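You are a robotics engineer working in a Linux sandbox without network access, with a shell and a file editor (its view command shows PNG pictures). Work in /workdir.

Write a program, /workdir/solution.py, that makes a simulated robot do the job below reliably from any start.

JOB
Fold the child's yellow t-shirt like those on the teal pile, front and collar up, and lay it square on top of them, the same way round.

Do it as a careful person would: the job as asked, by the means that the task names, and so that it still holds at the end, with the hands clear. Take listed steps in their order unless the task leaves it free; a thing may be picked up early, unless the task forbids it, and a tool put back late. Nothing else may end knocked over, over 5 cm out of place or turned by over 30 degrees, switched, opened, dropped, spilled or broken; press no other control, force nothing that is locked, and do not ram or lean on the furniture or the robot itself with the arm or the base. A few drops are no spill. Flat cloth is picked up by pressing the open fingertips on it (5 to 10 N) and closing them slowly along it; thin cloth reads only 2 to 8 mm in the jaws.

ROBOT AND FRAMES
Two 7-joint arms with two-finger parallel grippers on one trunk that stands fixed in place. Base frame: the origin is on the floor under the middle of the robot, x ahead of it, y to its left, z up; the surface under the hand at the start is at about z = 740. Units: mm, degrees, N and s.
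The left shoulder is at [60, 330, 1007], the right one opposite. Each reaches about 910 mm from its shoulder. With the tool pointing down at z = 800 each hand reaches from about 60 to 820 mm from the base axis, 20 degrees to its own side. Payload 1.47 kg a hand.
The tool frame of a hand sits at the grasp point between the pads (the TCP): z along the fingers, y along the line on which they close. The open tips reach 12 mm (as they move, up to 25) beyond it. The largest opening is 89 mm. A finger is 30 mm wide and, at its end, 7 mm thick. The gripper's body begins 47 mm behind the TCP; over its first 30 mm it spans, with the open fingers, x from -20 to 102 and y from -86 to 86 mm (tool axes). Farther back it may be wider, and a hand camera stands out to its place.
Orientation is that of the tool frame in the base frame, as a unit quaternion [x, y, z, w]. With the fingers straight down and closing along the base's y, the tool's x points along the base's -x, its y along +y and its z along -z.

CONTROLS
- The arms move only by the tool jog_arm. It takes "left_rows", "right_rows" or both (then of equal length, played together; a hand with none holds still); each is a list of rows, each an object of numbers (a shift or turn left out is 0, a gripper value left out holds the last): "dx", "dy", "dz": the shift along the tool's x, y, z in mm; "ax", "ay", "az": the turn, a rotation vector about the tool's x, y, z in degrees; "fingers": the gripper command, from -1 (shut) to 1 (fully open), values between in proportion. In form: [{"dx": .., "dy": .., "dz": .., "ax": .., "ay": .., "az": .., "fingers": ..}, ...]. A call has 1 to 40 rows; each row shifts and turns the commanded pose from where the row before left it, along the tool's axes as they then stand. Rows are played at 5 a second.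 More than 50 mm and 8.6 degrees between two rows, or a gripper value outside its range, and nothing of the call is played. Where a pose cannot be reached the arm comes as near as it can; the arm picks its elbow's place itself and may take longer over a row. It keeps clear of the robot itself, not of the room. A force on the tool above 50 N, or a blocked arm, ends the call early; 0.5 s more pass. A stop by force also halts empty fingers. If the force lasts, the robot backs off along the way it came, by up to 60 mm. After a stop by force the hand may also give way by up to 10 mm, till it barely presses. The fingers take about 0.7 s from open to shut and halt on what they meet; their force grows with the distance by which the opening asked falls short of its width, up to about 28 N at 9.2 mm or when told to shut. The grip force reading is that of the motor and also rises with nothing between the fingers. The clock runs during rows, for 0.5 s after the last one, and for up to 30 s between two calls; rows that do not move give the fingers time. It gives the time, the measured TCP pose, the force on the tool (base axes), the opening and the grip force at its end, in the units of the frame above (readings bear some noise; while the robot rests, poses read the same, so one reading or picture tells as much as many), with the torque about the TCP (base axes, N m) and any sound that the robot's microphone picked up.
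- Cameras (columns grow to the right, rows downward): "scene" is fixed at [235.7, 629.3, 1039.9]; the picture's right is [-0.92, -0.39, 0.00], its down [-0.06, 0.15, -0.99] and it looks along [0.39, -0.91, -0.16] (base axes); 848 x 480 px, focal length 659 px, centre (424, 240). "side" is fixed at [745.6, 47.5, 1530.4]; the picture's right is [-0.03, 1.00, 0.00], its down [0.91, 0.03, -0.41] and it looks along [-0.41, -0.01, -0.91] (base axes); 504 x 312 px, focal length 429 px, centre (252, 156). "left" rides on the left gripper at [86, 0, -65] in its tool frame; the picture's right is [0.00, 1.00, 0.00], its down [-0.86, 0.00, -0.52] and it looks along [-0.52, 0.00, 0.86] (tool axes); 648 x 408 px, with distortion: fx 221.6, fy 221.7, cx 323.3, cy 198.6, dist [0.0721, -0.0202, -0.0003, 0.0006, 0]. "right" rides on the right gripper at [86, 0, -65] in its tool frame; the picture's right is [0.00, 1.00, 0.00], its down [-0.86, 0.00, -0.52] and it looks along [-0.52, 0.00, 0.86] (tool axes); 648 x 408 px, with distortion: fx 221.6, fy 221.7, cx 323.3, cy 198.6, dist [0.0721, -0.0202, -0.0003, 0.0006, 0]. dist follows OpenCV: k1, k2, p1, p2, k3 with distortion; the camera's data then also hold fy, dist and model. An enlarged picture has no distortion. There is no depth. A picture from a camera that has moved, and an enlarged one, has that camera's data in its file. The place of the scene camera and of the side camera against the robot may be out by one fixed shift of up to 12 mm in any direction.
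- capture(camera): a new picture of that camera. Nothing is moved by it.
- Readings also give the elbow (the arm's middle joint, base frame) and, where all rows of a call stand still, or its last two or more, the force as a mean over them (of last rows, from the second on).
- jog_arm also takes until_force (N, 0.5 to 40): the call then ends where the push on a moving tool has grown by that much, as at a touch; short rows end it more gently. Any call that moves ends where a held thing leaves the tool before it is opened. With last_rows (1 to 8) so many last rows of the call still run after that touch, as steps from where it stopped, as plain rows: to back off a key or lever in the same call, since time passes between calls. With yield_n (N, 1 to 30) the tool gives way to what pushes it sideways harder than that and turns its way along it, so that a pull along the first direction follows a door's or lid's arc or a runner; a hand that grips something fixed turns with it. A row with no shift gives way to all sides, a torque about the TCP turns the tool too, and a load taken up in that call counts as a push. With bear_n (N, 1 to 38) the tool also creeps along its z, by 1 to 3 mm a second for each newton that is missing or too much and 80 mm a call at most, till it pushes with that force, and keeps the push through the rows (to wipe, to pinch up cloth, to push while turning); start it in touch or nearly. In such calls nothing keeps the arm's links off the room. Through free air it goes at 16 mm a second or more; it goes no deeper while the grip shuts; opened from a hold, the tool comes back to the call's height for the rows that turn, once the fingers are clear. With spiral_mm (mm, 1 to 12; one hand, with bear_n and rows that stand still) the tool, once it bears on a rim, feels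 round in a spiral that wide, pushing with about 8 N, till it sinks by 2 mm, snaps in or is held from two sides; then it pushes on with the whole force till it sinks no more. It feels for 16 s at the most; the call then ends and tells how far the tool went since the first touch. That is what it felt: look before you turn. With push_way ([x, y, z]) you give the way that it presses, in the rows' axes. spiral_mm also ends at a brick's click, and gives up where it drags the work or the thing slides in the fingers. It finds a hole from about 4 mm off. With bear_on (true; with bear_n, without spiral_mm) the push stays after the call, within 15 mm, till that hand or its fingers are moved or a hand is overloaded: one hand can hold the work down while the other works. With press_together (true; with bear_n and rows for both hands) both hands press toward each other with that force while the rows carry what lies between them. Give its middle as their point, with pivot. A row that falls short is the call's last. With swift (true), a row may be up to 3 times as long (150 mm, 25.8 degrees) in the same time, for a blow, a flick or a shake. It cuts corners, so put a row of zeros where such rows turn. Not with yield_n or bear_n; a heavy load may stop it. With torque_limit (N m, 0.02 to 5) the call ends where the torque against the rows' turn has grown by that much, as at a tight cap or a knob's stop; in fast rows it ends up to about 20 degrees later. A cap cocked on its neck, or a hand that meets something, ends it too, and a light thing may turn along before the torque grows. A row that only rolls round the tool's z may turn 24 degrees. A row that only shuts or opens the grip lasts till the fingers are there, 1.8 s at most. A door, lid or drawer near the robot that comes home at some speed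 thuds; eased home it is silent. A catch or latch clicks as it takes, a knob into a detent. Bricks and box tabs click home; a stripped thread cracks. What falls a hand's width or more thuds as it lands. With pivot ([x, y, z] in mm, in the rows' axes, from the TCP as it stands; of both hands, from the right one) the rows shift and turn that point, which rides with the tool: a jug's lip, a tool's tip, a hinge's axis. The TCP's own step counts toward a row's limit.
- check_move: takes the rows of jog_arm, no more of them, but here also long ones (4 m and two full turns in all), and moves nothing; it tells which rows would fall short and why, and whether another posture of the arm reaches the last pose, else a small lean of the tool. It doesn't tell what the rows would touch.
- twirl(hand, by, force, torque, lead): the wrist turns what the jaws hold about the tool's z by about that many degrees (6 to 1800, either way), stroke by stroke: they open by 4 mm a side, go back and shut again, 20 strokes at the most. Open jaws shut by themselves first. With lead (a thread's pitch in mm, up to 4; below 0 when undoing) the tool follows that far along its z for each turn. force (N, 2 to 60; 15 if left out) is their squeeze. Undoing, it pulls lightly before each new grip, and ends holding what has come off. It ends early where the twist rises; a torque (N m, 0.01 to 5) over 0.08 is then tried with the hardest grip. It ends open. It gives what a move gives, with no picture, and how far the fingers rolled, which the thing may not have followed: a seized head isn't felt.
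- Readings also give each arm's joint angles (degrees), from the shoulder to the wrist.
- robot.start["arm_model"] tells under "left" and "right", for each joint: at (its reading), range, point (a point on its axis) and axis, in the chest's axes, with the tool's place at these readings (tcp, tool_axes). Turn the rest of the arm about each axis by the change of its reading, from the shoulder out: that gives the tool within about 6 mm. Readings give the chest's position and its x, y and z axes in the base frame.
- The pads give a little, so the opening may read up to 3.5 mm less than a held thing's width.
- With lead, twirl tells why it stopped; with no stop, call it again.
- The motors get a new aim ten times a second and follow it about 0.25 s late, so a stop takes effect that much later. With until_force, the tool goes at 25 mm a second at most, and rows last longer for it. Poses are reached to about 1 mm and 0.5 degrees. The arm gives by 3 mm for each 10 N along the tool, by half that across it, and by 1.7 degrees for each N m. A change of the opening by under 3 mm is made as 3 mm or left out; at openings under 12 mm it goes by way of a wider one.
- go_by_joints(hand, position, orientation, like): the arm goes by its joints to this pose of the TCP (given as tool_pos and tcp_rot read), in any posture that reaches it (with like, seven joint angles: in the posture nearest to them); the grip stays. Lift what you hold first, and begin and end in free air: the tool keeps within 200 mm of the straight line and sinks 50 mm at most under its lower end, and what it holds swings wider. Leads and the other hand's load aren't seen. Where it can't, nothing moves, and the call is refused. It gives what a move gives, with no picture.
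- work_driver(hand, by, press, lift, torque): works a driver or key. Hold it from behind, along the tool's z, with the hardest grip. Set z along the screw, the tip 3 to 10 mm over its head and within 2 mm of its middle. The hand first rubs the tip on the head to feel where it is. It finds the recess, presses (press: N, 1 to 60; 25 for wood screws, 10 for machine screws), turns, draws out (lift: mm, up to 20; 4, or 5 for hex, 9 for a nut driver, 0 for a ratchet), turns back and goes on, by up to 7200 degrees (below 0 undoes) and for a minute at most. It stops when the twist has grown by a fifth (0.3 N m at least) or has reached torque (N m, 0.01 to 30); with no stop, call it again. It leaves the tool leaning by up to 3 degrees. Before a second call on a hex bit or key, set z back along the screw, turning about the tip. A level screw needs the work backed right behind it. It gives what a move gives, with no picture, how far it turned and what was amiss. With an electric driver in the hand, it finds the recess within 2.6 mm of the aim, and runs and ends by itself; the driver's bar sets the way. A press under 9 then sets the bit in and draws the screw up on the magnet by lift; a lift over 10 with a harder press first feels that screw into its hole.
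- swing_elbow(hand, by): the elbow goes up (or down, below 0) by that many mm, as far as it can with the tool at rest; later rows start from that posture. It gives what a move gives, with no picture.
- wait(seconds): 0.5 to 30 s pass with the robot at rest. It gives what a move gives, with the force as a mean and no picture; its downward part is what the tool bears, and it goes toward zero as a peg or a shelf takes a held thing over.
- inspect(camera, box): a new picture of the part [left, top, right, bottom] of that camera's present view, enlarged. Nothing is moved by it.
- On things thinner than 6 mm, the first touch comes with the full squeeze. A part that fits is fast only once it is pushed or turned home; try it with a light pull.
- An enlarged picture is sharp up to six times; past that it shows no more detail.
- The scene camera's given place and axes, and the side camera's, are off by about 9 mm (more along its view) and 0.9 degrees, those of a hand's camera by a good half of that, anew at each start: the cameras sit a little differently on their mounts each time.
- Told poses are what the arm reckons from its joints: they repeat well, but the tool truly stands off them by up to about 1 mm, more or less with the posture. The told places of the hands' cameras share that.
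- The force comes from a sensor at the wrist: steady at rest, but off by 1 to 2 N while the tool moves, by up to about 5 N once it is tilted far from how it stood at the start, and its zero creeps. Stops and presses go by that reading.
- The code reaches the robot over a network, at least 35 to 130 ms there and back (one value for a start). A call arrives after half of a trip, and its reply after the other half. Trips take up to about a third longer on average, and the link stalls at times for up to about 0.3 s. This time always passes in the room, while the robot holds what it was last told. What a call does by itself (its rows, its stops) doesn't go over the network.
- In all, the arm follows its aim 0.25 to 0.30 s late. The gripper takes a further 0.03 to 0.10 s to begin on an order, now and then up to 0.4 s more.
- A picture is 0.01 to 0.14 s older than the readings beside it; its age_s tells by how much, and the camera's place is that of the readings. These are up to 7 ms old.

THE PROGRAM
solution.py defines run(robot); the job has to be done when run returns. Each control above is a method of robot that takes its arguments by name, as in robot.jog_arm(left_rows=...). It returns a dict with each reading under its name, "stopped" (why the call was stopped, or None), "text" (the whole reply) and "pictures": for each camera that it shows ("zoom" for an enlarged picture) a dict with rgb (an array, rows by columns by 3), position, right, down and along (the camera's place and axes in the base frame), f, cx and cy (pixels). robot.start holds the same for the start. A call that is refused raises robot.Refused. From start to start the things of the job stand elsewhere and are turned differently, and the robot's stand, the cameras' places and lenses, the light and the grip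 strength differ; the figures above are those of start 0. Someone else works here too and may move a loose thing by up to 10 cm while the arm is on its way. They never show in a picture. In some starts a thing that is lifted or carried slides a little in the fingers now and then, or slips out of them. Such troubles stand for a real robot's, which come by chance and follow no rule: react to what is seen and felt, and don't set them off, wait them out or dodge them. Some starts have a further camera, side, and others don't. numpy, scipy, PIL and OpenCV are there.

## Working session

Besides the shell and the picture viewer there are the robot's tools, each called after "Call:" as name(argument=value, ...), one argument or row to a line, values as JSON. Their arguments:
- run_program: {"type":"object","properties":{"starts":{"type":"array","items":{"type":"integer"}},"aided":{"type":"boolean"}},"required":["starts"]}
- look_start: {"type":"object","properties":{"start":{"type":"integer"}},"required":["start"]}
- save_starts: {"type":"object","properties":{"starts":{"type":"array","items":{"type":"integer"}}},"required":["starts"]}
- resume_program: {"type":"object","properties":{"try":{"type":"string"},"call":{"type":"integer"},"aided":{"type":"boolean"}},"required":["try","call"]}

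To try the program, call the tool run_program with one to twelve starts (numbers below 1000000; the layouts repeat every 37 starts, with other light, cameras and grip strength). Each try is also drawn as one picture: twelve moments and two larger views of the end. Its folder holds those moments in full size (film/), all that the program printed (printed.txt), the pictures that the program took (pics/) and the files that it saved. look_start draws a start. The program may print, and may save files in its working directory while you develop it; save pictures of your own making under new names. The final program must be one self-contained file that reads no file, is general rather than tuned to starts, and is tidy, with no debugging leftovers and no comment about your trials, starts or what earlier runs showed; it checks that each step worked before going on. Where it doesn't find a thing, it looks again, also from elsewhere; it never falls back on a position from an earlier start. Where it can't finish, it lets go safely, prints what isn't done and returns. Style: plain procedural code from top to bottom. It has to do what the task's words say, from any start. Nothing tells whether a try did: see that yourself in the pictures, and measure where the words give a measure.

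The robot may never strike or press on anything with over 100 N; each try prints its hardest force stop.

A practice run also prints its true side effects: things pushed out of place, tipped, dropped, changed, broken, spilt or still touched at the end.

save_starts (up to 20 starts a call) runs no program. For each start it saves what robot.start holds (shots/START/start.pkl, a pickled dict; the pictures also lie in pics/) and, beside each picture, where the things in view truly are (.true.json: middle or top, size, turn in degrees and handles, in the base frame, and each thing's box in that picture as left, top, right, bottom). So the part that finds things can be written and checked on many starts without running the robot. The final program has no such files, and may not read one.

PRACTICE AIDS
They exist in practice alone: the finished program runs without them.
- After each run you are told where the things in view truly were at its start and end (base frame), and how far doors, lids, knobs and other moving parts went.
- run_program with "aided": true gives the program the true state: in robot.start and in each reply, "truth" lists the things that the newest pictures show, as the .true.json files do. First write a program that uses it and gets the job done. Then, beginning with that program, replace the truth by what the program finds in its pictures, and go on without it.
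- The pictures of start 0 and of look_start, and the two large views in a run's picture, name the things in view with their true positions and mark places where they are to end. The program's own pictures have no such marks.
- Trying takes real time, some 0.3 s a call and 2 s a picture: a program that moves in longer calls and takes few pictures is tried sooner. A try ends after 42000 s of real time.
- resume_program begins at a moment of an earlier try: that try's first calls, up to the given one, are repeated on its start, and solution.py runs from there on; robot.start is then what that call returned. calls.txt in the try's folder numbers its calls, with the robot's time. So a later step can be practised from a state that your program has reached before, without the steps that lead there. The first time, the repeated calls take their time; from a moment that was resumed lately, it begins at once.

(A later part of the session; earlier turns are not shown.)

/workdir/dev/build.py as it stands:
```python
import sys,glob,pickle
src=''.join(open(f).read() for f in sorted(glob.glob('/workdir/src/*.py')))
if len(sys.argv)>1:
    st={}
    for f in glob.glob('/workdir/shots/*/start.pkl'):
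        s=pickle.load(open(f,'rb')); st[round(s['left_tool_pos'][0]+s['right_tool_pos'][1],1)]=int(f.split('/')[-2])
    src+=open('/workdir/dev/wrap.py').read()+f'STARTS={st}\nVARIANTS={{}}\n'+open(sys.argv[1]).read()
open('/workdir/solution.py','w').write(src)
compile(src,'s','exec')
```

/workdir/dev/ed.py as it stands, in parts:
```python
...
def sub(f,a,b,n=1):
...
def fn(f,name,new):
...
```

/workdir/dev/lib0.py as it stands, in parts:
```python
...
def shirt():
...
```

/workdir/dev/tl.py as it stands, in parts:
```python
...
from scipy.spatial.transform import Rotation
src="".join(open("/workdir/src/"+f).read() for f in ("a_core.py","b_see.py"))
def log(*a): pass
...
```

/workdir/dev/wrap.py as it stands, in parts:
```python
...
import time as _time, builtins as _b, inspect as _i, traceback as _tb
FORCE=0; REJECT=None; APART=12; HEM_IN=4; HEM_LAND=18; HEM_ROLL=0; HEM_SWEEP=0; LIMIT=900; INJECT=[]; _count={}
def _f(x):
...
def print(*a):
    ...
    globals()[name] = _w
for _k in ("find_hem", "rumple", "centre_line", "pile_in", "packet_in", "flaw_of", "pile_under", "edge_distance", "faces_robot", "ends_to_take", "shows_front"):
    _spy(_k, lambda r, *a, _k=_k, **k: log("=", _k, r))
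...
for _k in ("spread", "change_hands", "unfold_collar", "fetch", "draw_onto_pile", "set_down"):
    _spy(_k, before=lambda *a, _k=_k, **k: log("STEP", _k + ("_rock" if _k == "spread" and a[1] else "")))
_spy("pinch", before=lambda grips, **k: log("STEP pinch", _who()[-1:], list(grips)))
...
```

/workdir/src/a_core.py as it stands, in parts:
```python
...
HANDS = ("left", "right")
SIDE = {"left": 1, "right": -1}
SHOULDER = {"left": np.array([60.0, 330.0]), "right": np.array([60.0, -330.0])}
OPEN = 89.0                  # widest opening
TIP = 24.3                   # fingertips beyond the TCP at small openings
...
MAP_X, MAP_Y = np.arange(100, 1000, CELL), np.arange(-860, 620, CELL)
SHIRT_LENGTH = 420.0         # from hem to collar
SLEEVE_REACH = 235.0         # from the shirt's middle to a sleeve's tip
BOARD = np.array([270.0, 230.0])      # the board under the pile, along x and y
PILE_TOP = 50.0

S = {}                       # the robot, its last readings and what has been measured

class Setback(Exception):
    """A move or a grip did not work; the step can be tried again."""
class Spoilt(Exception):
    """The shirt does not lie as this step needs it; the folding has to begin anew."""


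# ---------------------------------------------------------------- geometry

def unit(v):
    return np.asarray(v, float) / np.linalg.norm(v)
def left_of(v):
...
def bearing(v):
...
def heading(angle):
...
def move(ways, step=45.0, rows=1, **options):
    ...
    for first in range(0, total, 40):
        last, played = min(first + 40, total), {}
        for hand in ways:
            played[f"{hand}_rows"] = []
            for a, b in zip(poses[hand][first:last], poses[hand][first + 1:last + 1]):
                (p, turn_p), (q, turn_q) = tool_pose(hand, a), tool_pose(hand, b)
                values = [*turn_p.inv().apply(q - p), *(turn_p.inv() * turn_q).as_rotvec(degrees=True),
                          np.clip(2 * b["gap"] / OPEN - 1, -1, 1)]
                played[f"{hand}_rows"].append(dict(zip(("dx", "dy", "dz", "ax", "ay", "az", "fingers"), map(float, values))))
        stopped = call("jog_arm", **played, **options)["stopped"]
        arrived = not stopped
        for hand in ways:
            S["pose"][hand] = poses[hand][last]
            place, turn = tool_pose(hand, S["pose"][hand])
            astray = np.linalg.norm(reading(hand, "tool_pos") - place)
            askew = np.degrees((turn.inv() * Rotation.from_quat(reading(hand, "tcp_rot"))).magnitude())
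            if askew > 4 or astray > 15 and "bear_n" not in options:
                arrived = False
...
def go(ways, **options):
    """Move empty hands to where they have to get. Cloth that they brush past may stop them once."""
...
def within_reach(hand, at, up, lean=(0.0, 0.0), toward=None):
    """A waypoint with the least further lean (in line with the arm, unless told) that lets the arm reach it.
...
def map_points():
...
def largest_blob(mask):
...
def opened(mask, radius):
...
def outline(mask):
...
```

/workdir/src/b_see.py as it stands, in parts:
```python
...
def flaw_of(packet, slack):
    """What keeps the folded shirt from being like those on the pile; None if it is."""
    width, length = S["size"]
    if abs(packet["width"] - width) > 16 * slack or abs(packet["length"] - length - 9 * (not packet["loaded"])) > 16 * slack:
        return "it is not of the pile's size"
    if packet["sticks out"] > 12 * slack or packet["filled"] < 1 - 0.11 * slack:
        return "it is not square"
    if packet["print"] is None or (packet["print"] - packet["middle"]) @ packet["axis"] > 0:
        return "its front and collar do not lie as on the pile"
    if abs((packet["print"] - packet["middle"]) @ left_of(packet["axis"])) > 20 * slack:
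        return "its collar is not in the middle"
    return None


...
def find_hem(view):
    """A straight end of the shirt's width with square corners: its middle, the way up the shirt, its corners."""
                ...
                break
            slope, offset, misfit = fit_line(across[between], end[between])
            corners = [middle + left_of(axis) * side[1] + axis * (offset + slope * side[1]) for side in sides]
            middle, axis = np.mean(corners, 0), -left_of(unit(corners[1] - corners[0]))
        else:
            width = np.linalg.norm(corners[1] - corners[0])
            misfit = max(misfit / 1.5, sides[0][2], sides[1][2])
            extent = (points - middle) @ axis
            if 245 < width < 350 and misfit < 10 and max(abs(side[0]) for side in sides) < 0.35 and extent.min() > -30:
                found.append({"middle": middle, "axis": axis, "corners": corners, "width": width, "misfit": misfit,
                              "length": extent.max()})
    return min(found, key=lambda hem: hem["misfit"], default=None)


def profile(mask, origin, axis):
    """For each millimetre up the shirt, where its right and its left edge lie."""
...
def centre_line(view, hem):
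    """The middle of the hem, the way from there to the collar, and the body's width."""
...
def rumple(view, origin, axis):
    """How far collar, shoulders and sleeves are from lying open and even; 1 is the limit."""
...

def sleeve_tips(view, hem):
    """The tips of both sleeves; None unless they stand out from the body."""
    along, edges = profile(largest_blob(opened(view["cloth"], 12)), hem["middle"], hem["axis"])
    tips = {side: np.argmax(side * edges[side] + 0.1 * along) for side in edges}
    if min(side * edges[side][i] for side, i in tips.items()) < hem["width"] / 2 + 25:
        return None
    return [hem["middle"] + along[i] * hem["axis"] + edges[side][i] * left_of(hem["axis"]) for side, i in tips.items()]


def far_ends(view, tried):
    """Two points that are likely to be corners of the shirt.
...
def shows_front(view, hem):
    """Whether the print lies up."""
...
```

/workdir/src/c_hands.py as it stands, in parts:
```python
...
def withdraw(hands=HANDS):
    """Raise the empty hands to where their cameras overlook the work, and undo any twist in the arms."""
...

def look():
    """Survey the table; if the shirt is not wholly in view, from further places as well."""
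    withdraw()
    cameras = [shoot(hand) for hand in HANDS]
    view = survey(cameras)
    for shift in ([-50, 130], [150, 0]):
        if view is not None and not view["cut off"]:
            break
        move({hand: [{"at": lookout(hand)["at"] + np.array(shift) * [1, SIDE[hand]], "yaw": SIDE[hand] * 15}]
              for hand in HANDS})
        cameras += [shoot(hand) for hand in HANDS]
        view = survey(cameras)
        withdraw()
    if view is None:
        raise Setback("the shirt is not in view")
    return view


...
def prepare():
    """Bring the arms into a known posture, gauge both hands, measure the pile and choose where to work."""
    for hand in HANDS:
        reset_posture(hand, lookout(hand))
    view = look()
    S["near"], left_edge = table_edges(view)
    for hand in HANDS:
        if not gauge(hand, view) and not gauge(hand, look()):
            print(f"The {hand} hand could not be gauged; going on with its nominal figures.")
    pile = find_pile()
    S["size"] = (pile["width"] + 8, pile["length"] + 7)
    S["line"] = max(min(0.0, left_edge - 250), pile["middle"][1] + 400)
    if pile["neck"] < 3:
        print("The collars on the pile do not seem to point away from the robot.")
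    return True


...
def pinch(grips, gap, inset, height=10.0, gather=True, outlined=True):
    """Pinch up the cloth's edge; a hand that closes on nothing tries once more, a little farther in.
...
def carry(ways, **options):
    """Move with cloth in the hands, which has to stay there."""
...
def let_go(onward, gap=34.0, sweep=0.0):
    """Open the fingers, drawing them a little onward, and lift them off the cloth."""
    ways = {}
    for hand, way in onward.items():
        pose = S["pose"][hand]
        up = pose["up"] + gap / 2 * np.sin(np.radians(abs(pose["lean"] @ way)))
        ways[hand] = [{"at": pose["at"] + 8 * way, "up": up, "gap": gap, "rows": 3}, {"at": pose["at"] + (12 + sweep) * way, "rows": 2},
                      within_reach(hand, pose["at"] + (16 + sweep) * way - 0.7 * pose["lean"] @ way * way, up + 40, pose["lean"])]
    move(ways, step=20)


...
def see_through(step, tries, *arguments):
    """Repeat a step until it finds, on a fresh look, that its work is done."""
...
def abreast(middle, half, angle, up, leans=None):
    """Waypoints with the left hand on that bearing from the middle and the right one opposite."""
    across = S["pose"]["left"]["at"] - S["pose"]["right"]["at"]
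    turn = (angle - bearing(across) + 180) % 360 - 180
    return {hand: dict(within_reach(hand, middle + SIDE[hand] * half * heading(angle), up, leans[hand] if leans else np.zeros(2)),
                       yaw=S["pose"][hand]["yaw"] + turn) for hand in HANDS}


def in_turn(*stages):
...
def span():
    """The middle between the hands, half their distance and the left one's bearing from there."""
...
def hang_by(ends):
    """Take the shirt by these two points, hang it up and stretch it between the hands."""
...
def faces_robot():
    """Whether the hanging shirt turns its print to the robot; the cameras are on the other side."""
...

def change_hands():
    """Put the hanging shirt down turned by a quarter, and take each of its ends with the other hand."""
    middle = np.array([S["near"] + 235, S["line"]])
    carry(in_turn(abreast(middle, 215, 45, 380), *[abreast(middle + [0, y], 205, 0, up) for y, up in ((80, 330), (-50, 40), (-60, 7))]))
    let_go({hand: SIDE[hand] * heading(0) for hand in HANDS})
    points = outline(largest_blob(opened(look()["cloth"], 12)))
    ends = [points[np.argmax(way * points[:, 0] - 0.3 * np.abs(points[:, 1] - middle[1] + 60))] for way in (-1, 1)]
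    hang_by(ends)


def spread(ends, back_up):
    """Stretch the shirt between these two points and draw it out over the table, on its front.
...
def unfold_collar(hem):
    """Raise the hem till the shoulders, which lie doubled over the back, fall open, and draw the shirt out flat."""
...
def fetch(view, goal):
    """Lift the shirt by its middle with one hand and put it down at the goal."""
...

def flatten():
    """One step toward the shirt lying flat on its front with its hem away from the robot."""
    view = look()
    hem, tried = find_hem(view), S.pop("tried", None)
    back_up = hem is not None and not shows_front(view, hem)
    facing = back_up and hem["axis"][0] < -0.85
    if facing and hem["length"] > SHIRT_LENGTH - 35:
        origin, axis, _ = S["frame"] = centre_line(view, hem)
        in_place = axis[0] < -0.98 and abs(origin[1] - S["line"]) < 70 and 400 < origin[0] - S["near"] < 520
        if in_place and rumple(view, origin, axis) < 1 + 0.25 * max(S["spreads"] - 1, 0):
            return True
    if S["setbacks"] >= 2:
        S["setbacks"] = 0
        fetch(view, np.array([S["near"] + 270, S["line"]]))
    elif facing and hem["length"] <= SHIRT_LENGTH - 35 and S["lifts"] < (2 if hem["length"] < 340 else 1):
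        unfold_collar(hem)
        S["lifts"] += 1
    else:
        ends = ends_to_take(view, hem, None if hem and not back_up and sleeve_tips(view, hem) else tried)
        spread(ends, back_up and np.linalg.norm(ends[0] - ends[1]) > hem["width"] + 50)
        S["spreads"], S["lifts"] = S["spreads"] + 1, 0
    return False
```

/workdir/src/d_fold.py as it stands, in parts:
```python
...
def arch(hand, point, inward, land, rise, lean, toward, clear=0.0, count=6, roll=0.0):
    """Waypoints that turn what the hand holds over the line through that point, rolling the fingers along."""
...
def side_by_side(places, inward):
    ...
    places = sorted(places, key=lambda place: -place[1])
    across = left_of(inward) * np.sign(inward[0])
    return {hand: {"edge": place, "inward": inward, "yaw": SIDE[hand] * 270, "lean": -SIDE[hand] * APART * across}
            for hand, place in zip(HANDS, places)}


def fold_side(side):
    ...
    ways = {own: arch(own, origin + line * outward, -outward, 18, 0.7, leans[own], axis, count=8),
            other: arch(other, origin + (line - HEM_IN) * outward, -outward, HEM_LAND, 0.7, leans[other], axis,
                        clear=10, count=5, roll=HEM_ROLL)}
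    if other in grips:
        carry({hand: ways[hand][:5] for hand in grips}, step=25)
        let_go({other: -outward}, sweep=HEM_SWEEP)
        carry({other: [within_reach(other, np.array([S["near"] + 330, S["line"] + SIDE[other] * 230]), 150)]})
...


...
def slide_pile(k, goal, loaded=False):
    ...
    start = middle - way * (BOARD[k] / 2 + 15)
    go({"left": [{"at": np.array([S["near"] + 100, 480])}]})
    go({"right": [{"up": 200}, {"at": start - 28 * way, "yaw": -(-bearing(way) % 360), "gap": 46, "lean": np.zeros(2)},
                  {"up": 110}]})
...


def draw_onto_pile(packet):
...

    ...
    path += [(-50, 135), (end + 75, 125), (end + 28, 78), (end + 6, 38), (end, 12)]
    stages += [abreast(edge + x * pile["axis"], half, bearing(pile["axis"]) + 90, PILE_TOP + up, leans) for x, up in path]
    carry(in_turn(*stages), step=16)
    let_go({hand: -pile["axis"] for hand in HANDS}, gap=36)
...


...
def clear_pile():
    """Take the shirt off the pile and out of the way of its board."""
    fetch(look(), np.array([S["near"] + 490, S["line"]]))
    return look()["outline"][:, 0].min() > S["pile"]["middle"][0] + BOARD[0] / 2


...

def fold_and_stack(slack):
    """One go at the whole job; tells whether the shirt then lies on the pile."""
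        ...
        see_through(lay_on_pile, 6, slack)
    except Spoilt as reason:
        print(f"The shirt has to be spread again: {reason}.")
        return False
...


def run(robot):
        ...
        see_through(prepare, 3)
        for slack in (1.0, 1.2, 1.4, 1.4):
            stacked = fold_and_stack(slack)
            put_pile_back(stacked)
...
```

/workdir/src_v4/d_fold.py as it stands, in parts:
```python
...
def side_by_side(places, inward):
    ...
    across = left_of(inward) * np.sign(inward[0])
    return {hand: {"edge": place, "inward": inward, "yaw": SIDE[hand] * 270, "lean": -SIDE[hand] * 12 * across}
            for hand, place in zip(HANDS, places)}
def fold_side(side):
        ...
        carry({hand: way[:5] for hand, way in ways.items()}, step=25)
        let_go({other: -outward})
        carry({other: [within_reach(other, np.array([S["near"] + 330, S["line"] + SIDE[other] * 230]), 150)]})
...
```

View /workdir/view/a.png

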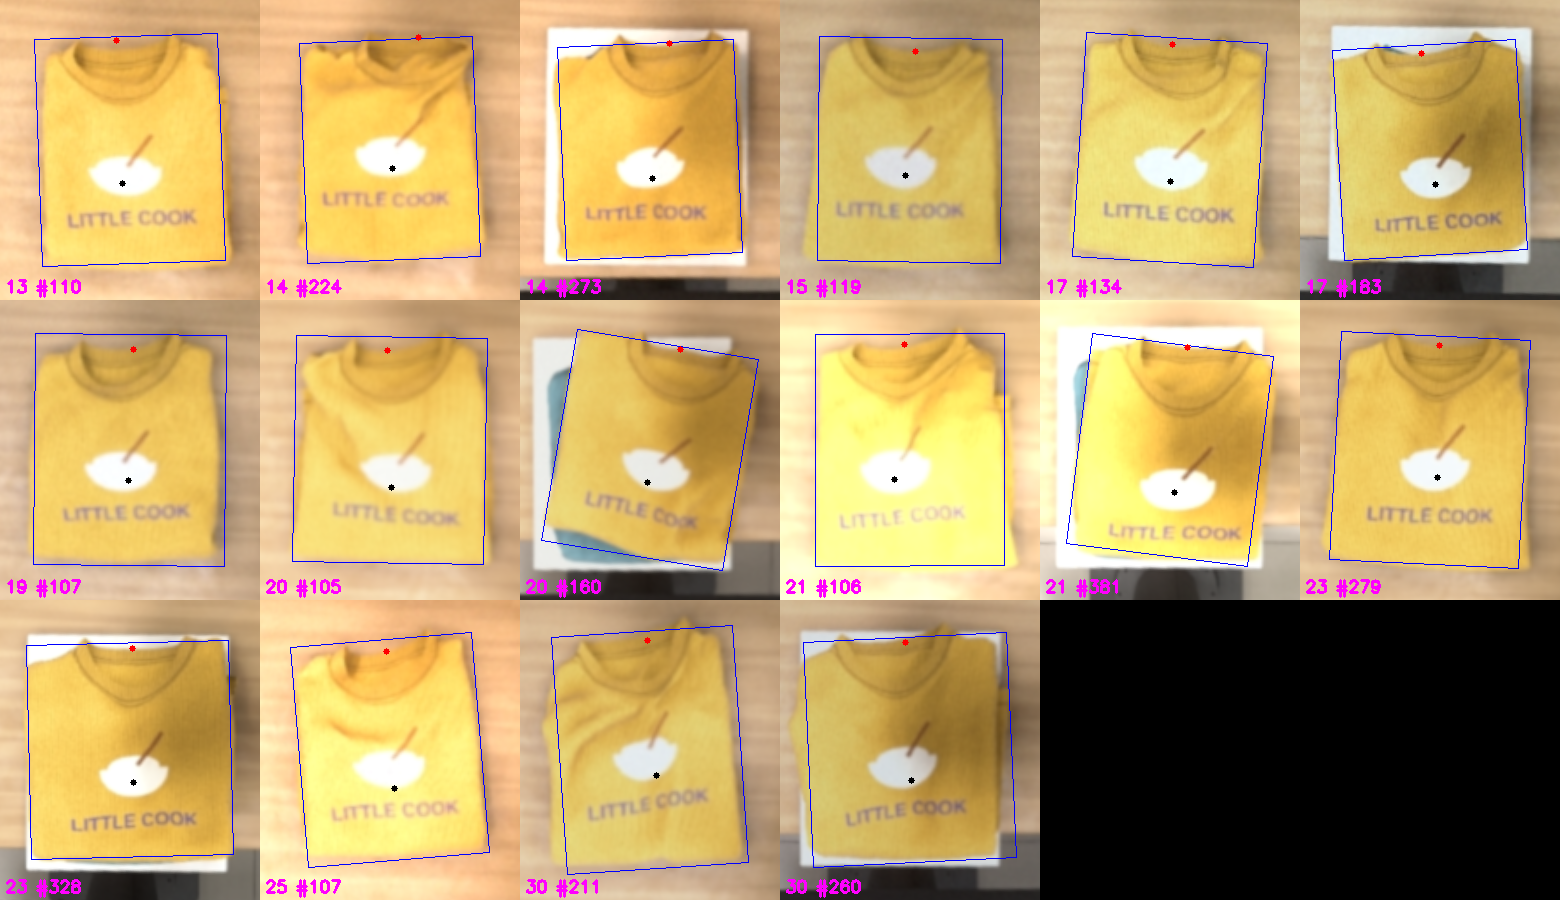

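```bash
cd /workdir && python dev/tline.py 019 | cut -c1-900; for s in 14 17 20 30; do grep SCENE runs/019_start$s/log.txt | tail -4 | cut -c1-330; done
```

```text
13: - SPR hem(296) LIFT hem(428) r0.33 sideLR sideLR s430x175 s229x189 p227x183 <AGAIN: forced.> - SPR SLIP <flatten: the cloth slipped from the fingers.> set_down - SPR - SPR hem(386 turned) FRONT SPR hem(369 turned) ROCK hem(268) LIFT hem(425) FRONT SPR CH SLIP <flatten: the cloth slipped from the fingers.> set_down - SPR - SPR - SPR - SPR hem(373 turned) FRONT SPR <flatten: the cloth slipped from the fingers.> set_down - SPR CH hem(378) FRONT SPR CH <OVER> t=904.6
14: - SPR hem(299) LIFT hem(430) r0.05 sideLR sideLR s430x181 <AGAIN: forced.> - SPR SLIP <flatten: the cloth slipped from the fingers.> set_down - SPR - SPR hem(420 turned) FRONT SPR hem(303) LIFT hem(419) r0.63 sideLR sideLR s424x177 s226x179 p220x173 p221x173 DRAW p213x177L p211x177L p212x177L p210x177L p212x177L set_down <The shirt lies folded on the pile.> t=637.8
15: - SPR CH hem(305) LIFT hem(427) r0.21 sideLR sideLR s434x179 s231x185 p224x183 <AGAIN: forced.> - SPR - SPR - SPR hem(357 turned) ROCK <flatten: the shirt is not in view.> set_down <flatten: the shirt is not in view.> set_down <flatten: the shirt is not in view.> set_down <flatten: the shirt is not in view.> set_down <flatten: the shirt is not in view.> set_down <flatten: the shirt is not in view.> set_down <flatten: the shirt is not in view.> set_down <flatten: the shirt is not in view.> set_down <flatten: the shirt is not in view.> set_down <flatten: the shirt is not in view.> set_down <AGAIN: flatten did not succeed.> <flatten: the shirt is not in view.> set_down <flatten: the shirt is not in view.> set_down <flatten: the shirt is not in view.> set_down <flatten: the shirt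 is not in view.> set_down <flatten: the shirt is not in view.> set_down <flatten: the shirt is not in view.> 
16: - SPR CH hem(306) LIFT hem(428) r0.52 sideLR <INJECT fold_side 1 3 [right]> <fold_side: injected slip.> set_down sideR sideLR sideL s445x184 <fold_in_half: the edge is not where it was seen.> set_down s444x184 <fold_in_half: the edge is not where it was seen.> set_down s443x184 <fold_in_half: the edge is not where it was seen.> set_down s442x184 <fold_in_half: the edge is not where it was seen.> set_down <AGAIN: fold_in_half did not succeed.> - SPR - SPR hem(327) FRONT SPR <flatten: the edge is not where it was seen.> set_down hem(327) FRONT SPR <flatten: the edge is not where it was seen.> set_down hem(327) FRONT fetch - SPR hem(392 turned) SPR hem(345 turned) FRONT SPR - SPR hem(306 turned) SPR <flatten: the edge is not where it was seen.> set_down hem(307 turned) SPR <flatten: the edge is not where it was seen.> set_down hem(305 turned) fetch - SPR hem(320 turned) FRONT SPR <AGAIN
17: - SPR <INJECT hang_by 2 1 [left, right]> <flatten: injected slip.> set_down - SPR CH hem(302) LIFT hem(427) r0.26 sideLR sideLR s426x177 s222x181 p224x181 p223x181 DRAW p210x183L p210x183L p210x183L p209x183L p210x183L set_down <The shirt lies folded on the pile.> t=451.7
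18: - SPR CH hem(311) LIFT hem(435) r0.41 sideLR sideLR s434x177 <INJECT fold_in_half 1 3 [right]> <fold_in_half: injected slip.> set_down s415x177 <fold_in_half: the edge is not where it was seen.> set_down s414x177 <fold_in_half: the edge is not where it was seen.> set_down s414x176 <fold_in_half: the edge is not where it was seen.> set_down <AGAIN: fold_in_half did not succeed.> - SPR - SPR hem(405) ROCK - SPR hem(397 turned) FRONT SPR hem(428 turned) FRONT SPR CH hem(378) FRONT SPR hem(354) FRONT SPR hem(349) FRONT SPR CH hem(326) LIFT hem(429) r0.26 <OVER> t=902.7
19: - SPR hem(293) LIFT hem(424) r0.47 sideLR sideLR s428x177 s234x188 p232x191 <AGAIN: forced.> - SPR miss miss <flatten: the fingers closed on nothing.> set_down - SPR hem(342 turned) ROCK - SPR hem(351 turned) ROCK - SPR - SPR - SPR hem(348 turned) FRONT SPR - SPR hem(360 turned) FRONT SPR <flatten: the cloth slipped from the fingers.> set_down - SPR - SPR - SPR <AGAIN: flatten did not succeed.> hem(345) LIFT hem(408) r0.65 sideLR <OVER> t=902.1
20: - SPR hem(302) LIFT hem(434) r0.10 sideLR sideLR s436x181 s230x191 p226x191 p226x192 DRAW <INJECT draw_onto_pile 1 3 [left]> <lay_on_pile: injected slip.> set_down p214x184L DRAW p216x197L p215x195L p217x195L p216x195L p214x195L set_down <The shirt lies folded on the pile.> t=425.1
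21: - SPR hem(299) LIFT hem(417) r0.63 sideLR sideLR s425x185 s241x193 p232x189 <AGAIN: forced.> hem(205 turned) SPR <flatten: the edge is not where it was seen.> set_down - SPR SLIP <flatten: the cloth slipped from the fingers.> set_down hem(191 turned) fetch - SPR - SPR hem(338 turned) FRONT SPR hem(388 turned) SPR <flatten: the edge is not where it was seen.> set_down hem(390 turned) SPR <flatten: the edge is not where it was seen.> set_down - fetch - SPR hem(292) LIFT hem(387) FRONT SPR CH hem(328) LIFT hem(431) r0.16 sideLR sideLR s435x177 s228x179 p228x173 p226x173 DRAW p212x182L DRAW <OVER> t=901.0
23: - SPR <INJECT spread 1 3 [right]> <flatten: injected slip.> set_down - SPR - SPR hem(374 turned) FRONT SPR hem(423 turned) FRONT SPR hem(332) LIFT <INJECT unfold_collar 1 2 [left]> <flatten: injected slip.> set_down hem(376 turned) SPR hem(355 turned) FRONT SPR SLIP hem(414 turned) FRONT SPR - SPR hem(311 turned) FRONT SPR hem(387 turned) FRONT SPR hem(322) LIFT hem(423) r0.54 sideLR sideLR s428x181 s227x190 p228x189 p228x189 DRAW p214x202L p215x203L p213x201L p213x202L p215x201L set_down <The shirt lies folded on the pile.> t=824.0
25: - SPR hem(299) LIFT hem(428) r0.78 sideLR sideLR s431x177 s226x183 p221x182 <AGAIN: forced.> - SPR - SPR hem(391 turned) SPR hem(356 turned) ROCK - SPR - SPR miss miss <flatten: the fingers closed on nothing.> set_down - SPR hem(309) LIFT hem(428) FRONT SPR hem(406) FRONT SPR CH hem(313) LIFT hem(432) r0.05 sideLR sideLR s435x175 miss s226x189 p221x189 p220x188 DRAW <OVER> t=903.5
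30: - SPR hem(294) LIFT hem(429) r0.26 sideLR sideLR s431x177 <AGAIN: forced.> - SPR - SPR miss hem(348 turned) FRONT SPR hem(299) LIFT hem(426) r0.08 sideLR sideLR s431x175 s240x175 p237x181 p237x182 DRAW p225x203L p225x201L p224x202L p226x201L p226x201L set_down <The shirt lies folded on the pile.> t=594.2
   SCENE {'name': 'folded teal t-shirt', 'centre': [348.0, -7.0, 779.0], 'size': [189.0, 229.0, 21.0], 'yaw': -89.0, 'tilt': 0, 'foot_top_z': [769.0, 790.0]}
   SCENE {'name': 'folded teal t-shirt', 'centre': [358.0, -3.0, 758.0], 'size': [189.0, 229.0, 21.0], 'yaw': -92.0, 'tilt': 0, 'foot_top_z': [746.0, 770.0]}
   SCENE {'name': 'linen board', 'centre': [353.0, -2.0, 744.0], 'size': [230.0, 270.0, 8.0], 'yaw': -90.0, 'tilt': 0, 'foot_top_z': [740.0, 748.0]}
   SCENE {'name': 'yellow t-shirt', 'centre': [402.0, -436.0, 804.0], 'corners': [[306.0, -346.0, 812.0], [314.0, -532.0, 797.0], [515.0, -521.0, 799.0], [495.0, -344.0, 805.0]], 'top_z': 825.0, 'own_corners': [[463.0, -418.0, 801.0], [480.0, -478.0, 802.0], [423.0, -436.0, 794.0], [452.0, -381.0, 800.0]], 'lies_open': 0.27, 'ne
   SCENE {'name': 'folded teal t-shirt', 'centre': [355.0, -7.0, 779.0], 'size': [189.0, 229.0, 21.0], 'yaw': -89.0, 'tilt': 0, 'foot_top_z': [769.0, 790.0]}
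   SCENE {'name': 'folded teal t-shirt', 'centre': [365.0, -4.0, 758.0], 'size': [189.0, 229.0, 21.0], 'yaw': -92.0, 'tilt': 0, 'foot_top_z': [746.0, 770.0]}
   SCENE {'name': 'linen board', 'centre': [360.0, -3.0, 744.0], 'size': [230.0, 270.0, 8.0], 'yaw': -90.0, 'tilt': 0, 'foot_top_z': [740.0, 748.0]}
   SCENE {'name': 'yellow t-shirt', 'centre': [450.0, -484.0, 803.0], 'corners': [[345.0, -405.0, 797.0], [372.0, -581.0, 810.0], [555.0, -574.0, 804.0], [543.0, -385.0, 806.0]], 'top_z': 824.0, 'own_corners': [[528.0, -439.0, 802.0], [537.0, -506.0, 801.0], [490.0, -452.0, 814.0], [481.0, -513.0, 799.0]], 'lies_open': 0.27, 'ne
   SCENE {'name': 'folded teal t-shirt', 'centre': [349.0, -13.0, 779.0], 'size': [189.0, 229.0, 21.0], 'yaw': -89.0, 'tilt': 0, 'foot_top_z': [769.0, 790.0]}
   SCENE {'name': 'folded teal t-shirt', 'centre': [359.0, -9.0, 758.0], 'size': [189.0, 229.0, 21.0], 'yaw': -91.0, 'tilt': 0, 'foot_top_z': [746.0, 770.0]}
   SCENE {'name': 'linen board', 'centre': [354.0, -8.0, 744.0], 'size': [230.0, 270.0, 8.0], 'yaw': -90.0, 'tilt': 0, 'foot_top_z': [740.0, 748.0]}
   SCENE {'name': 'yellow t-shirt', 'centre': [450.0, -430.0, 800.0], 'corners': [[348.0, -345.0, 808.0], [366.0, -529.0, 811.0], [546.0, -534.0, 798.0], [533.0, -322.0, 782.0]], 'top_z': 824.0, 'own_corners': [[534.0, -397.0, 798.0], [564.0, -447.0, 800.0], [474.0, -402.0, 805.0], [486.0, -432.0, 801.0]], 'lies_open': 0.29, 'ne
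   SCENE {'name': 'folded teal t-shirt', 'centre': [346.0, -9.0, 779.0], 'size': [189.0, 229.0, 21.0], 'yaw': -89.0, 'tilt': 0, 'foot_top_z': [769.0, 790.0]}
   SCENE {'name': 'folded teal t-shirt', 'centre': [356.0, -5.0, 758.0], 'size': [189.0, 229.0, 21.0], 'yaw': -92.0, 'tilt': 0, 'foot_top_z': [746.0, 770.0]}
   SCENE {'name': 'linen board', 'centre': [351.0, -4.0, 744.0], 'size': [230.0, 270.0, 8.0], 'yaw': -90.0, 'tilt': 0, 'foot_top_z': [740.0, 748.0]}
   SCENE {'name': 'yellow t-shirt', 'centre': [455.0, -482.0, 802.0], 'corners': [[359.0, -392.0, 796.0], [357.0, -578.0, 804.0], [564.0, -575.0, 808.0], [550.0, -381.0, 790.0]], 'top_z': 822.0, 'own_corners': [[539.0, -457.0, 803.0], [519.0, -539.0, 802.0], [514.0, -451.0, 803.0], [434.0, -461.0, 807.0]], 'lies_open': 0.31, 'ne
```

```bash
cd /workdir && for d in runs/016_start* runs/019_start*; do echo "$(basename $d) $(grep -m1 '^= near' $d/log.txt) $(grep -m1 -E '^= (ends_to_take|far_ends)' $d/log.txt) $(grep -m1 "jog_arm \['faces_robot\|jog_arm \['hang_by', 'spread'\].*pushed\|force.*hang_by" $d/log.txt | sed -E 's/ w[0-9.]+ F[^]]*\] q[-0-9,]*//g' | cut -d']' -f2-3)"; done; cat dev/rv.py | head -40
```

```text
016_start0 = near 212.0 19.5 [181.0, 219.0] = far_ends [[524.0 -58.0], [408.0 150.0]]  L [413.1, 271.3, 1210.2] w2.3 F[-0.1, -1.2, -0.2
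016_start1 = near 210.0 0.000 [181.0, 218.2] = far_ends [[532.0 -112.0], [408.0 94.0]]  L [410.3, 249.6, 1209.9] w2.3 F[0.1, -0.7, -0.3
016_start10 = near 258.0 0.000 [183.0, 221.0] = far_ends [[590.0 -160.0], [470.0 48.0]]  L [459.0, 258.2, 1209.5] w1.7 F[0.1, -1.5, -0.5
016_start11 = near 246.0 -18.0 [179.0, 218.0] = far_ends [[586.0 -258.0], [472.0 -52.0]]  L [446.0, 238.3, 1209.7] w2.2 F[1.0, -0.9, -0.4
016_start12 = near 244.0 0.000 [183.0, 218.0] = far_ends [[578.0 -206.0], [452.0 0.000]]  L [444.8, 248.9, 1209.8] w2.0 F[0.2, -0.7, -0.2
016_start2 = near 256.0 0.000 [182.0, 220.0] = far_ends [[582.0 -210.0], [458.0 -2.0]]  L [456.8, 243.4, 1209.6] w2.0 F[0.2, -1.0, 0.1
016_start3 = near 208.0 0.000 [183.0, 221.0] = far_ends [[534.0 -104.0], [410.0 100.0]]  L [409.5, 248.1, 1210.6] w2.8 F[0.0, -0.3, -0.2
016_start4 = near 256.0 -24.0 [181.0, 218.2] = far_ends [[584.0 -264.0], [472.0 -58.0]]  L [455.8, 232.9, 1210.0] w2.7 F[-0.9, -1.9, -0.4
016_start5 = near 246.0 0.000 [183.0, 220.1] = far_ends [[584.0 -210.0], [466.0 -4.0]]  L [446.0, 249.5, 1209.5] w2.5 F[-0.2, -1.0, -0.1
016_start7 = near 208.0 0.000 [182.0, 219.0] = far_ends [[528.0 -104.0], [406.0 100.0]]  L [406.9, 245.2, 1209.9] w2.0 F[0.2, -0.6, 0.0
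016_start8 = near 254.0 0.000 [181.0, 220.0] = far_ends [[584.0 -110.0], [468.0 94.0]]  L [455.6, 253.8, 1209.4] w2.0 F[0.2, -1.0, -0.4
016_start9 = near 298.0 0.000 [183.0, 220.0] = far_ends [[634.0 -206.0], [506.0 0.000]]  L [498.0, 246.7, 1209.6] w3.3 F[0.1, -1.0, -0.7
019_start13 = near 210.0 0.000 [181.0, 217.0] = ends_to_take [[532.0 -212.0], [408.0 -4.0]]  L [410.6, 248.1, 1209.7] R [411.1, -249.1, 1209.6
019_start14 = near 208.0 0.000 [181.0, 219.0] = ends_to_take [[526.0 -112.0], [404.0 96.0]]  L [408.3, 256.6, 1210.5] R [408.2, -257.3, 1208.2
019_start15 = near 248.0 0.000 [181.0, 221.0] = ends_to_take [[586.0 -106.0], [466.0 98.0]]  L [447.4, 255.0, 1209.8] R [448.7, -254.3, 1208.0
019_start16 = near 294.0 0.000 [183.0, 219.0] = ends_to_take [[632.0 -210.0], [516.0 0.000]]  L [495.2, 250.4, 1208.8] R [494.2, -251.1, 1209.1
019_start17 = near 244.0 0.000 [183.0, 221.0] = ends_to_take [[592.0 -160.0], [468.0 44.0]]  L [444.2, 239.2, 1209.1] R [444.3, -239.6, 1210.4
019_start18 = near 210.0 0.000 [183.0, 220.0] = ends_to_take [[536.0 -212.0], [420.0 -2.0]]  L [411.1, 255.8, 1209.5] R [411.2, -256.5, 1210.0
019_start19 = near 208.0 0.000 [183.0, 221.0] = ends_to_take [[532.0 -106.0], [408.0 102.0]]  L [408.1, 254.9, 1209.4] R [408.1, -254.7, 1209.9
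019_start20 = near 256.0 0.000 [179.0, 219.0] = ends_to_take [[584.0 -104.0], [460.0 100.0]]  L [456.1, 243.0, 1209.8] R [456.0, -242.1, 1207.5
019_start21 = near 296.0 0.000 [183.0, 219.0] = ends_to_take [[630.0 -210.0], [506.0 0.000]]  L [496.2, 250.1, 1209.5] R [495.1, -250.6, 1210.9
019_start23 = near 250.0 0.000 [181.0, 221.0] = ends_to_take [[582.0 -108.0], [460.0 102.0]]  L [449.7, 248.8, 1208.7] R [450.1, -248.5, 1209.9
019_start25 = near 250.0 0.000 [179.0, 217.0] = ends_to_take [[576.0 -156.0], [456.0 50.0]]  L [450.5, 251.7, 1209.7] R [449.8, -250.6, 1210.5
019_start30 = near 242.0 0.000 [183.0, 221.0] = ends_to_take [[578.0 -154.0], [456.0 48.0]]  L [442.8, 247.6, 1209.2] R [441.8, -248.6, 1209.3
# every look of flatten with the points then taken: rv.py RUN starts
import sys;sys.path.insert(0,'/workdir/dev')
from sv import *
run=sys.argv[1]; ims=[];labs=[]
for s in sys.argv[2:]:
    d=f'/workdir/runs/{run}_start{s}'
    txt=open(d+'/log.txt').read(); setup(txt); L=txt.split('\n'); F={l.split()[0]:f for l,f in looks.shots(d)}
    near=float(re.search(r'= near (\S+)',txt)[1]); k=0
    for i,l in enumerate(L):
        if l.startswith('= find_hem'):
            k+=1
            if k<=int(E('SKIP',0)): continue
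            caps=[x.split()[0] for x in L[:i] if ' capture ' in x][-2:]
            v=survey([cam(F[c]) for c in caps])
            im,px=topview(v,near,(-50,520),(-320,320),1.5)
            nx=[]
            for x in L[i+1:]:
                if x.startswith('= find_hem'): break
                nx.append(x)
            pts=[x for x in nx if x.startswith(('= far_ends','= sleeve_tips [','= ends_to_take'))]
            if pts:
                for p in np.array(re.findall(r'-?\d+\.\d+',pts[-1]),float).reshape(2,2): cv2.circle(im,px(p),5,(255,0,0),2)
            st=' '.join({'spread':'SPR','unfold_collar':'LIFT','change_hands':'CH','spread_rock':'ROCK','set_down':'X'}.get(x[5:],x[5:]) for x in nx if x.startswith('STEP') and 'pinch' not in x)
            ims.append(im);labs.append(f"{s} {caps[1]} {'hem ' if '{' in l else ''}{st}"[:26])
util.sheet(ims,'/workdir/view/a.png',int(E('N',6)),int(E('H',232)),labs)
```

```bash
cd /workdir && cp -r src src_v5 && cat > /tmp/e.py <<'EOF'
import sys; sys.path.insert(0,'/workdir/dev')
from ed import *
sub('a_core.py','''    """The shirt does not lie as this step needs it; the folding has to begin anew."""
''','''    """The shirt does not lie as this step needs it; the folding has to begin anew."""


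class Lost(Exception):
    """The shirt is nowhere to be seen."""
''')
sub('a_core.py','''PILE_TOP = 50.0
''','''PILE_TOP = 50.0
TRUNK_CLEAR = 215.0          # no nearer to the robot may a hand pinch, however it is turned
''')
sub('a_core.py','''                played[f"{hand}_rows"].append(dict(zip(("dx", "dy", "dz", "ax", "ay", "az", "fingers"), map(float, values))))
''','''                played[f"{hand}_rows"].append(dict(zip(ROW_KEYS, map(float, values))))
''')
sub('a_core.py','''OPEN = 89.0 ''','''ROW_KEYS = ("dx", "dy", "dz", "ax", "ay", "az", "fingers")
OPEN = 89.0 ''')

sub('b_see.py','''    if abs(packet["width"] - width) > 16 * slack or abs(packet["length"] - length - 9 * (not packet["loaded"])) > 16 * slack:
''','''    if not packet["loaded"]:
        length += 9   # it closes up a little when it is carried
    if max(abs(packet["width"] - width), abs(packet["length"] - length)) > 16 * slack:
''')
sub('b_see.py','''            if 245 < width < 350 and misfit < 10 and max(abs(side[0]) for side in sides) < 0.35 and extent.min() > -30:
''','''            square = misfit < 7 and max(abs(side[0]) for side in sides) < 0.35
            if square and 265 < width < 345 and extent.min() > -30 and extent.max() > 225:
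''')
fn('b_see.py','sleeve_tips','''
def sleeve_tips(view, hem):
    """The sleeves' tips, seen from the hem first the right one; None unless both stand out from the body."""
    along, edges = profile(largest_blob(opened(view["cloth"], 12)), hem["middle"], hem["axis"])
    tips = {side: np.argmax(side * edges[side] + 0.1 * along) for side in (-1, 1)}
    if min(side * edges[side][i] for side, i in tips.items()) < hem["width"] / 2 + 25:
        return None
    across = left_of(hem["axis"])
    return [hem["middle"] + along[i] * hem["axis"] + edges[side][i] * across for side, i in tips.items()]
''')
fn('b_see.py','far_ends','''
def far_ends(view, drawn):
    """Two points that are likely to be corners of the shirt.

    In a heap (`drawn` is None) they lie farthest apart. In a shirt just drawn out, the trailing point is a
    corner. It is paired with the end on the side `drawn`, a corner found earlier, or else with the farther end.
    """
    points = outline(largest_blob(opened(view["cloth"], 12)))
    if drawn is None:
        apart = np.linalg.norm(points[:, None] - points, axis=-1)
        return list(points[list(np.unravel_index(apart.argmax(), apart.shape))])
    tail = points[points[:, 0].argmax()]
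    ends = [points[np.argmax(points @ [-0.5, side])] for side in ((drawn,) if drawn else (1, -1))]
    return [tail, max(ends, key=lambda end: np.linalg.norm(end - tail))]
''')
fn('b_see.py','ends_to_take','')

sub('c_hands.py','''    for shift in ([-50, 130], [150, 0]):''','''    for shift in ([-50, 130], [150, 0], [20, 300]):''')
sub('c_hands.py','''        raise Setback("the shirt is not in view")''','''        raise Lost("the shirt is not in view")''')
sub('c_hands.py','''def look():
''','''def stand_aside(hand):
    """Take a withdrawn hand out of the other's way."""
    go({hand: [{"at": np.array([S["near"] + 100, SIDE[hand] * 480])}]})


def look():
''')
sub('c_hands.py','''(pile["width"] + 8, pile["length"] + 7)''','''(pile["width"] + 8, pile["length"] + 11)''')
sub('c_hands.py','''        ways[hand] = [{"at": pose["at"] + 8 * way, "up": up, "gap": gap, "rows": 3}, {"at": pose["at"] + (12 + sweep) * way, "rows": 2},
                      within_reach(hand, pose["at"] + (16 + sweep) * way - 0.7 * pose["lean"] @ way * way, up + 40, pose["lean"])]
''','''        clear = pose["at"] + (16 + sweep - 0.7 * pose["lean"] @ way) * way
        ways[hand] = [{"at": pose["at"] + 8 * way, "up": up, "gap": gap, "rows": 3},
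                      {"at": pose["at"] + (12 + sweep) * way, "rows": 2},
                      within_reach(hand, clear, up + 40, pose["lean"])]
''')
sub('c_hands.py','''    return {hand: dict(within_reach(hand, middle + SIDE[hand] * half * heading(angle), up, leans[hand] if leans else np.zeros(2)),
''','''    leans = leans or {hand: np.zeros(2) for hand in HANDS}
    return {hand: dict(within_reach(hand, middle + SIDE[hand] * half * heading(angle), up, leans[hand]),
''')
fn('c_hands.py','change_hands','''
def change_hands():
    """Put the hanging shirt down turned by a quarter, and take each of its ends with the other hand."""
    middle, half = np.array([S["near"] + 235, S["line"]]), min(span()[1] - 5, 215)
    lowering = [abreast(middle + [0, y], half - 10, 0, up) for y, up in ((80, 330), (-50, 40), (-60, 7))]
    carry(in_turn(abreast(middle, half, 45, 380), *lowering))
    let_go({hand: SIDE[hand] * heading(0) for hand in HANDS})
    points = outline(largest_blob(opened(look()["cloth"], 12)))
    aside = np.abs(points[:, 1] - middle[1] + 60)
    hang_by([points[np.argmax(way * points[:, 0] - 0.3 * aside)] for way in (-1, 1)])
''')
fn('c_hands.py','spread','''
def spread(ends, ordered, stroke):
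    """Stretch the shirt between these two points and draw it out over the table, on its front.

    If they are `ordered`, the first belongs in the left hand. The shoulders of a shirt taken up from its
    front hang down on that side and would end up under it; with `stroke` they are opened over the
    table's edge. Gives the side on which the first point comes to lie.
    """
    side = 1 if ends[0][1] > ends[1][1] else -1
    hang_by(ends[::side])
    wide = span()[1] > SLEEVE_REACH - 25
    wrong_way = side == -1 if ordered else wide and not faces_robot()
    if wrong_way:
        change_hands()
        side = -side
    half, edge = span()[1] - 5, np.array([S["near"], S["line"]])
    path = [(440, 400), (450, 335), (270, 185)]
    if wide and stroke:
        path += [(30, 125), (-45, 110), (-45, 20), (50, 14), (65, 7)]
    else:
        path += [(68, 30), (40, 7)] if wide else [(108, 30), (80, 7)]
    carry(in_turn(*[abreast(edge + [x, 0], half, 90, up) for x, up in path]), step=40)
    let_go({hand: SIDE[hand] * heading(90) for hand in HANDS})
    return side
''')
fn('c_hands.py','fetch','''
def heap_up(distance):
    """Lift the shirt by its middle with one hand and put it down loosely, that far from the table's edge."""
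    depth = ndimage.distance_transform_edt(look()["cloth"] & (MAP_X > max(S["near"], TRUNK_CLEAR))[:, None])
    if not depth.any():
        raise Lost("the shirt is no longer on the table")
    middle = map_points()[np.unravel_index(depth.argmax(), depth.shape)]
    hand, other = HANDS if middle[1] > 60 else HANDS[::-1]
    stand_aside(other)
    pinch({hand: {"edge": middle - [0, 20], "inward": heading(90), "yaw": 0}},
          gap=40, inset=0, height=120, gather=False, outlined=False)
    goal = np.array([S["near"] + distance, S["line"] + SIDE[hand] * 40])
    carry({hand: [within_reach(hand, place, up) for place, up in ((middle, 380), (goal, 330), (goal, 60))]}, step=30)
    let_go({hand: np.zeros(2)}, gap=50)
    withdraw([hand])
    return True
''')
fn('c_hands.py','flatten','''
def flatten():
    """One step toward the shirt lying flat on its front with its hem away from the robot."""
    view, drawn = look(), S.pop("drawn", None)
    hem = find_hem(view)
    back_up = hem is not None and not shows_front(view, hem)
    facing = back_up and hem["axis"][0] < -0.85
    if facing and hem["length"] > SHIRT_LENGTH - 35:
        origin, axis, _ = S["frame"] = centre_line(view, hem)
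        in_place = axis[0] < -0.98 and abs(origin[1] - S["line"]) < 70 and 400 < origin[0] - S["near"] < 520
        if in_place and rumple(view, origin, axis) < S["leeway"]:
            return True
        S["leeway"] += 0.25
    elif facing and S["lifts"] < (2 if hem["length"] < 340 else 1):
        S["lifts"] += 1
        unfold_collar(hem)
        return False
    S["lifts"] = 0
    tips = sleeve_tips(view, hem) if hem else None
    ends = tips or far_ends(view, drawn)
    if S["setbacks"] >= 2 or min(end[0] for end in ends) < max(S["near"] + 10, TRUNK_CLEAR):
        S["setbacks"] = 0
        heap_up(270)
    elif tips:
        spread(tips if back_up else tips[::-1], ordered=True, stroke=facing)
        S["drawn"] = 0
    else:
        side = spread(ends, ordered=False, stroke=False)
        S["drawn"] = 0 if drawn is None else side
    return False
''')

sub('d_fold.py','-SIDE[hand] * APART * across','-SIDE[hand] * 12 * across')
sub('d_fold.py','''            other: arch(other, origin + (line - HEM_IN) * outward, -outward, HEM_LAND, 0.7, leans[other], axis,
                        clear=10, count=5, roll=HEM_ROLL)}''','''            other: arch(other, origin + (line - 4) * outward, -outward, 12, 0.7, leans[other], axis,
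                        clear=10, count=5, roll=35)}''')
sub('d_fold.py','let_go({other: -outward}, sweep=HEM_SWEEP)','let_go({other: -outward})')
sub('d_fold.py','''    go({"left": [{"at": np.array([S["near"] + 100, 480])}]})
''','''    stand_aside("left")
''')
sub('d_fold.py','''    stages += [abreast(edge + x * pile["axis"], half, bearing(pile["axis"]) + 90, PILE_TOP + up, leans) for x, up in path]
''','''    square = bearing(pile["axis"]) + 90
    stages += [abreast(edge + x * pile["axis"], half, square, PILE_TOP + up, leans) for x, up in path]
''')
sub('d_fold.py','''    fetch(look(), np.array([S["near"] + 490, S["line"]]))
''','''    heap_up(490)
''')
fn('d_fold.py','fold_and_stack','''
def fold_and_stack(slack, again):
    """One go at the whole job; tells whether the shirt then lies on the pile."""
    S.update(leeway=1.0, lifts=0, drawn=None)
    try:
        if again:
            see_through(heap_up, 3, 270)
        see_through(flatten, 14)
        see_through(fold_side, 4, 1)
        see_through(fold_side, 4, -1)
        see_through(fold_in_half, 4)
        see_through(lay_on_pile, 6, slack)
    except Spoilt as reason:
        print(f"The shirt has to be spread again: {reason}.")
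        return False
    return True
''')
sub('d_fold.py','''        for slack in (1.0, 1.2, 1.4, 1.4):
            stacked = fold_and_stack(slack)''','''        for attempt, slack in enumerate((1.0, 1.2, 1.4, 1.4)):
            stacked = fold_and_stack(slack, again=attempt > 0)''')
sub('d_fold.py','''    except Spoilt as reason:
        print(f"Giving up''','''    except (Spoilt, Lost) as reason:
        print(f"Giving up''')
w='/workdir/dev/wrap.py'
sub(w,'APART=12; HEM_IN=4; HEM_LAND=18; HEM_ROLL=0; HEM_SWEEP=0; ','')
sub(w,'"ends_to_take"','"far_ends", "sleeve_tips"')
sub(w,'"fetch"','"heap_up"')
sub(w,'_k == "spread" and a[1]','_k == "spread" and k["stroke"]')
EOF
python /tmp/e.py && python dev/build.py && python dev/undef.py; awk 'length>120' solution.py; sed -n '/^def slide_pile/,/^def draw_onto/p' src/d_fold.py
```

```text
undefined set() unused {'run'} long [] 1173
def slide_pile(k, goal, loaded=False):
    """Push the pile's board along x (k = 0) or y (k = 1) to that place, with the sides of the right fingers."""
    if loaded:
        S["pile"]["middle"] = from_above(packet_in, [S["pile"]["middle"], S["home"]])["middle"]
    else:
        find_pile()
    middle = S["pile"]["middle"]
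    distance, way = abs(goal - middle[k]), np.sign(goal - middle[k]) * np.eye(2)[k]
    under_shoulder = way[0] > 0 and middle[1] < SHOULDER["right"][1] + 130
    if distance < 20 or under_shoulder:
        return True
    S.setdefault("home", middle)
    start = middle - way * (BOARD[k] / 2 + 15)
    stand_aside("left")
    go({"right": [{"up": 200}, {"at": start - 28 * way, "yaw": -(-bearing(way) % 360), "gap": 46, "lean": np.zeros(2)},
                  {"up": 110}]})
    go({"right": [{"up": 2}]}, step=5, until_force=6)
    go({"right": [{"at": start + distance * way}]}, step=18)
    S["pile"]["middle"] = middle + distance * way
    go({"right": [{"at": start + (distance - 20) * way, "up": 8}]})
    go({"right": [{"up": 200}]})
    return False


def draw_onto_pile(packet):
```

```bash
cd /workdir && cat > dev/v1.py <<'EOF'
VARIANTS={22:dict(REJECT="packet"),24:dict(REJECT="packet"),34:dict(REJECT="packet"),
 26:dict(REJECT="strip"),27:dict(REJECT="strip"),
 28:dict(FORCE=1),
 29:dict(INJECT=[("spread",1,2,["right"])]),
 31:dict(INJECT=[("unfold_collar",1,3,["left"])]),
 32:dict(INJECT=[("fold_in_half",1,4,["left"])]),
 33:dict(INJECT=[("fold_side",1,3,["right"])]),
 36:dict(INJECT=[("change_hands",1,2,["left"])]),
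 35:dict(INJECT=[("hang_by",1,2,["right"]),("draw_onto_pile",1,4,["left","right"])])}
EOF
python dev/build.py dev/v1.py && ls shots | wc -l && sed -i 's/ROCK/ROCK/' dev/tline.py
```

```text
40
```

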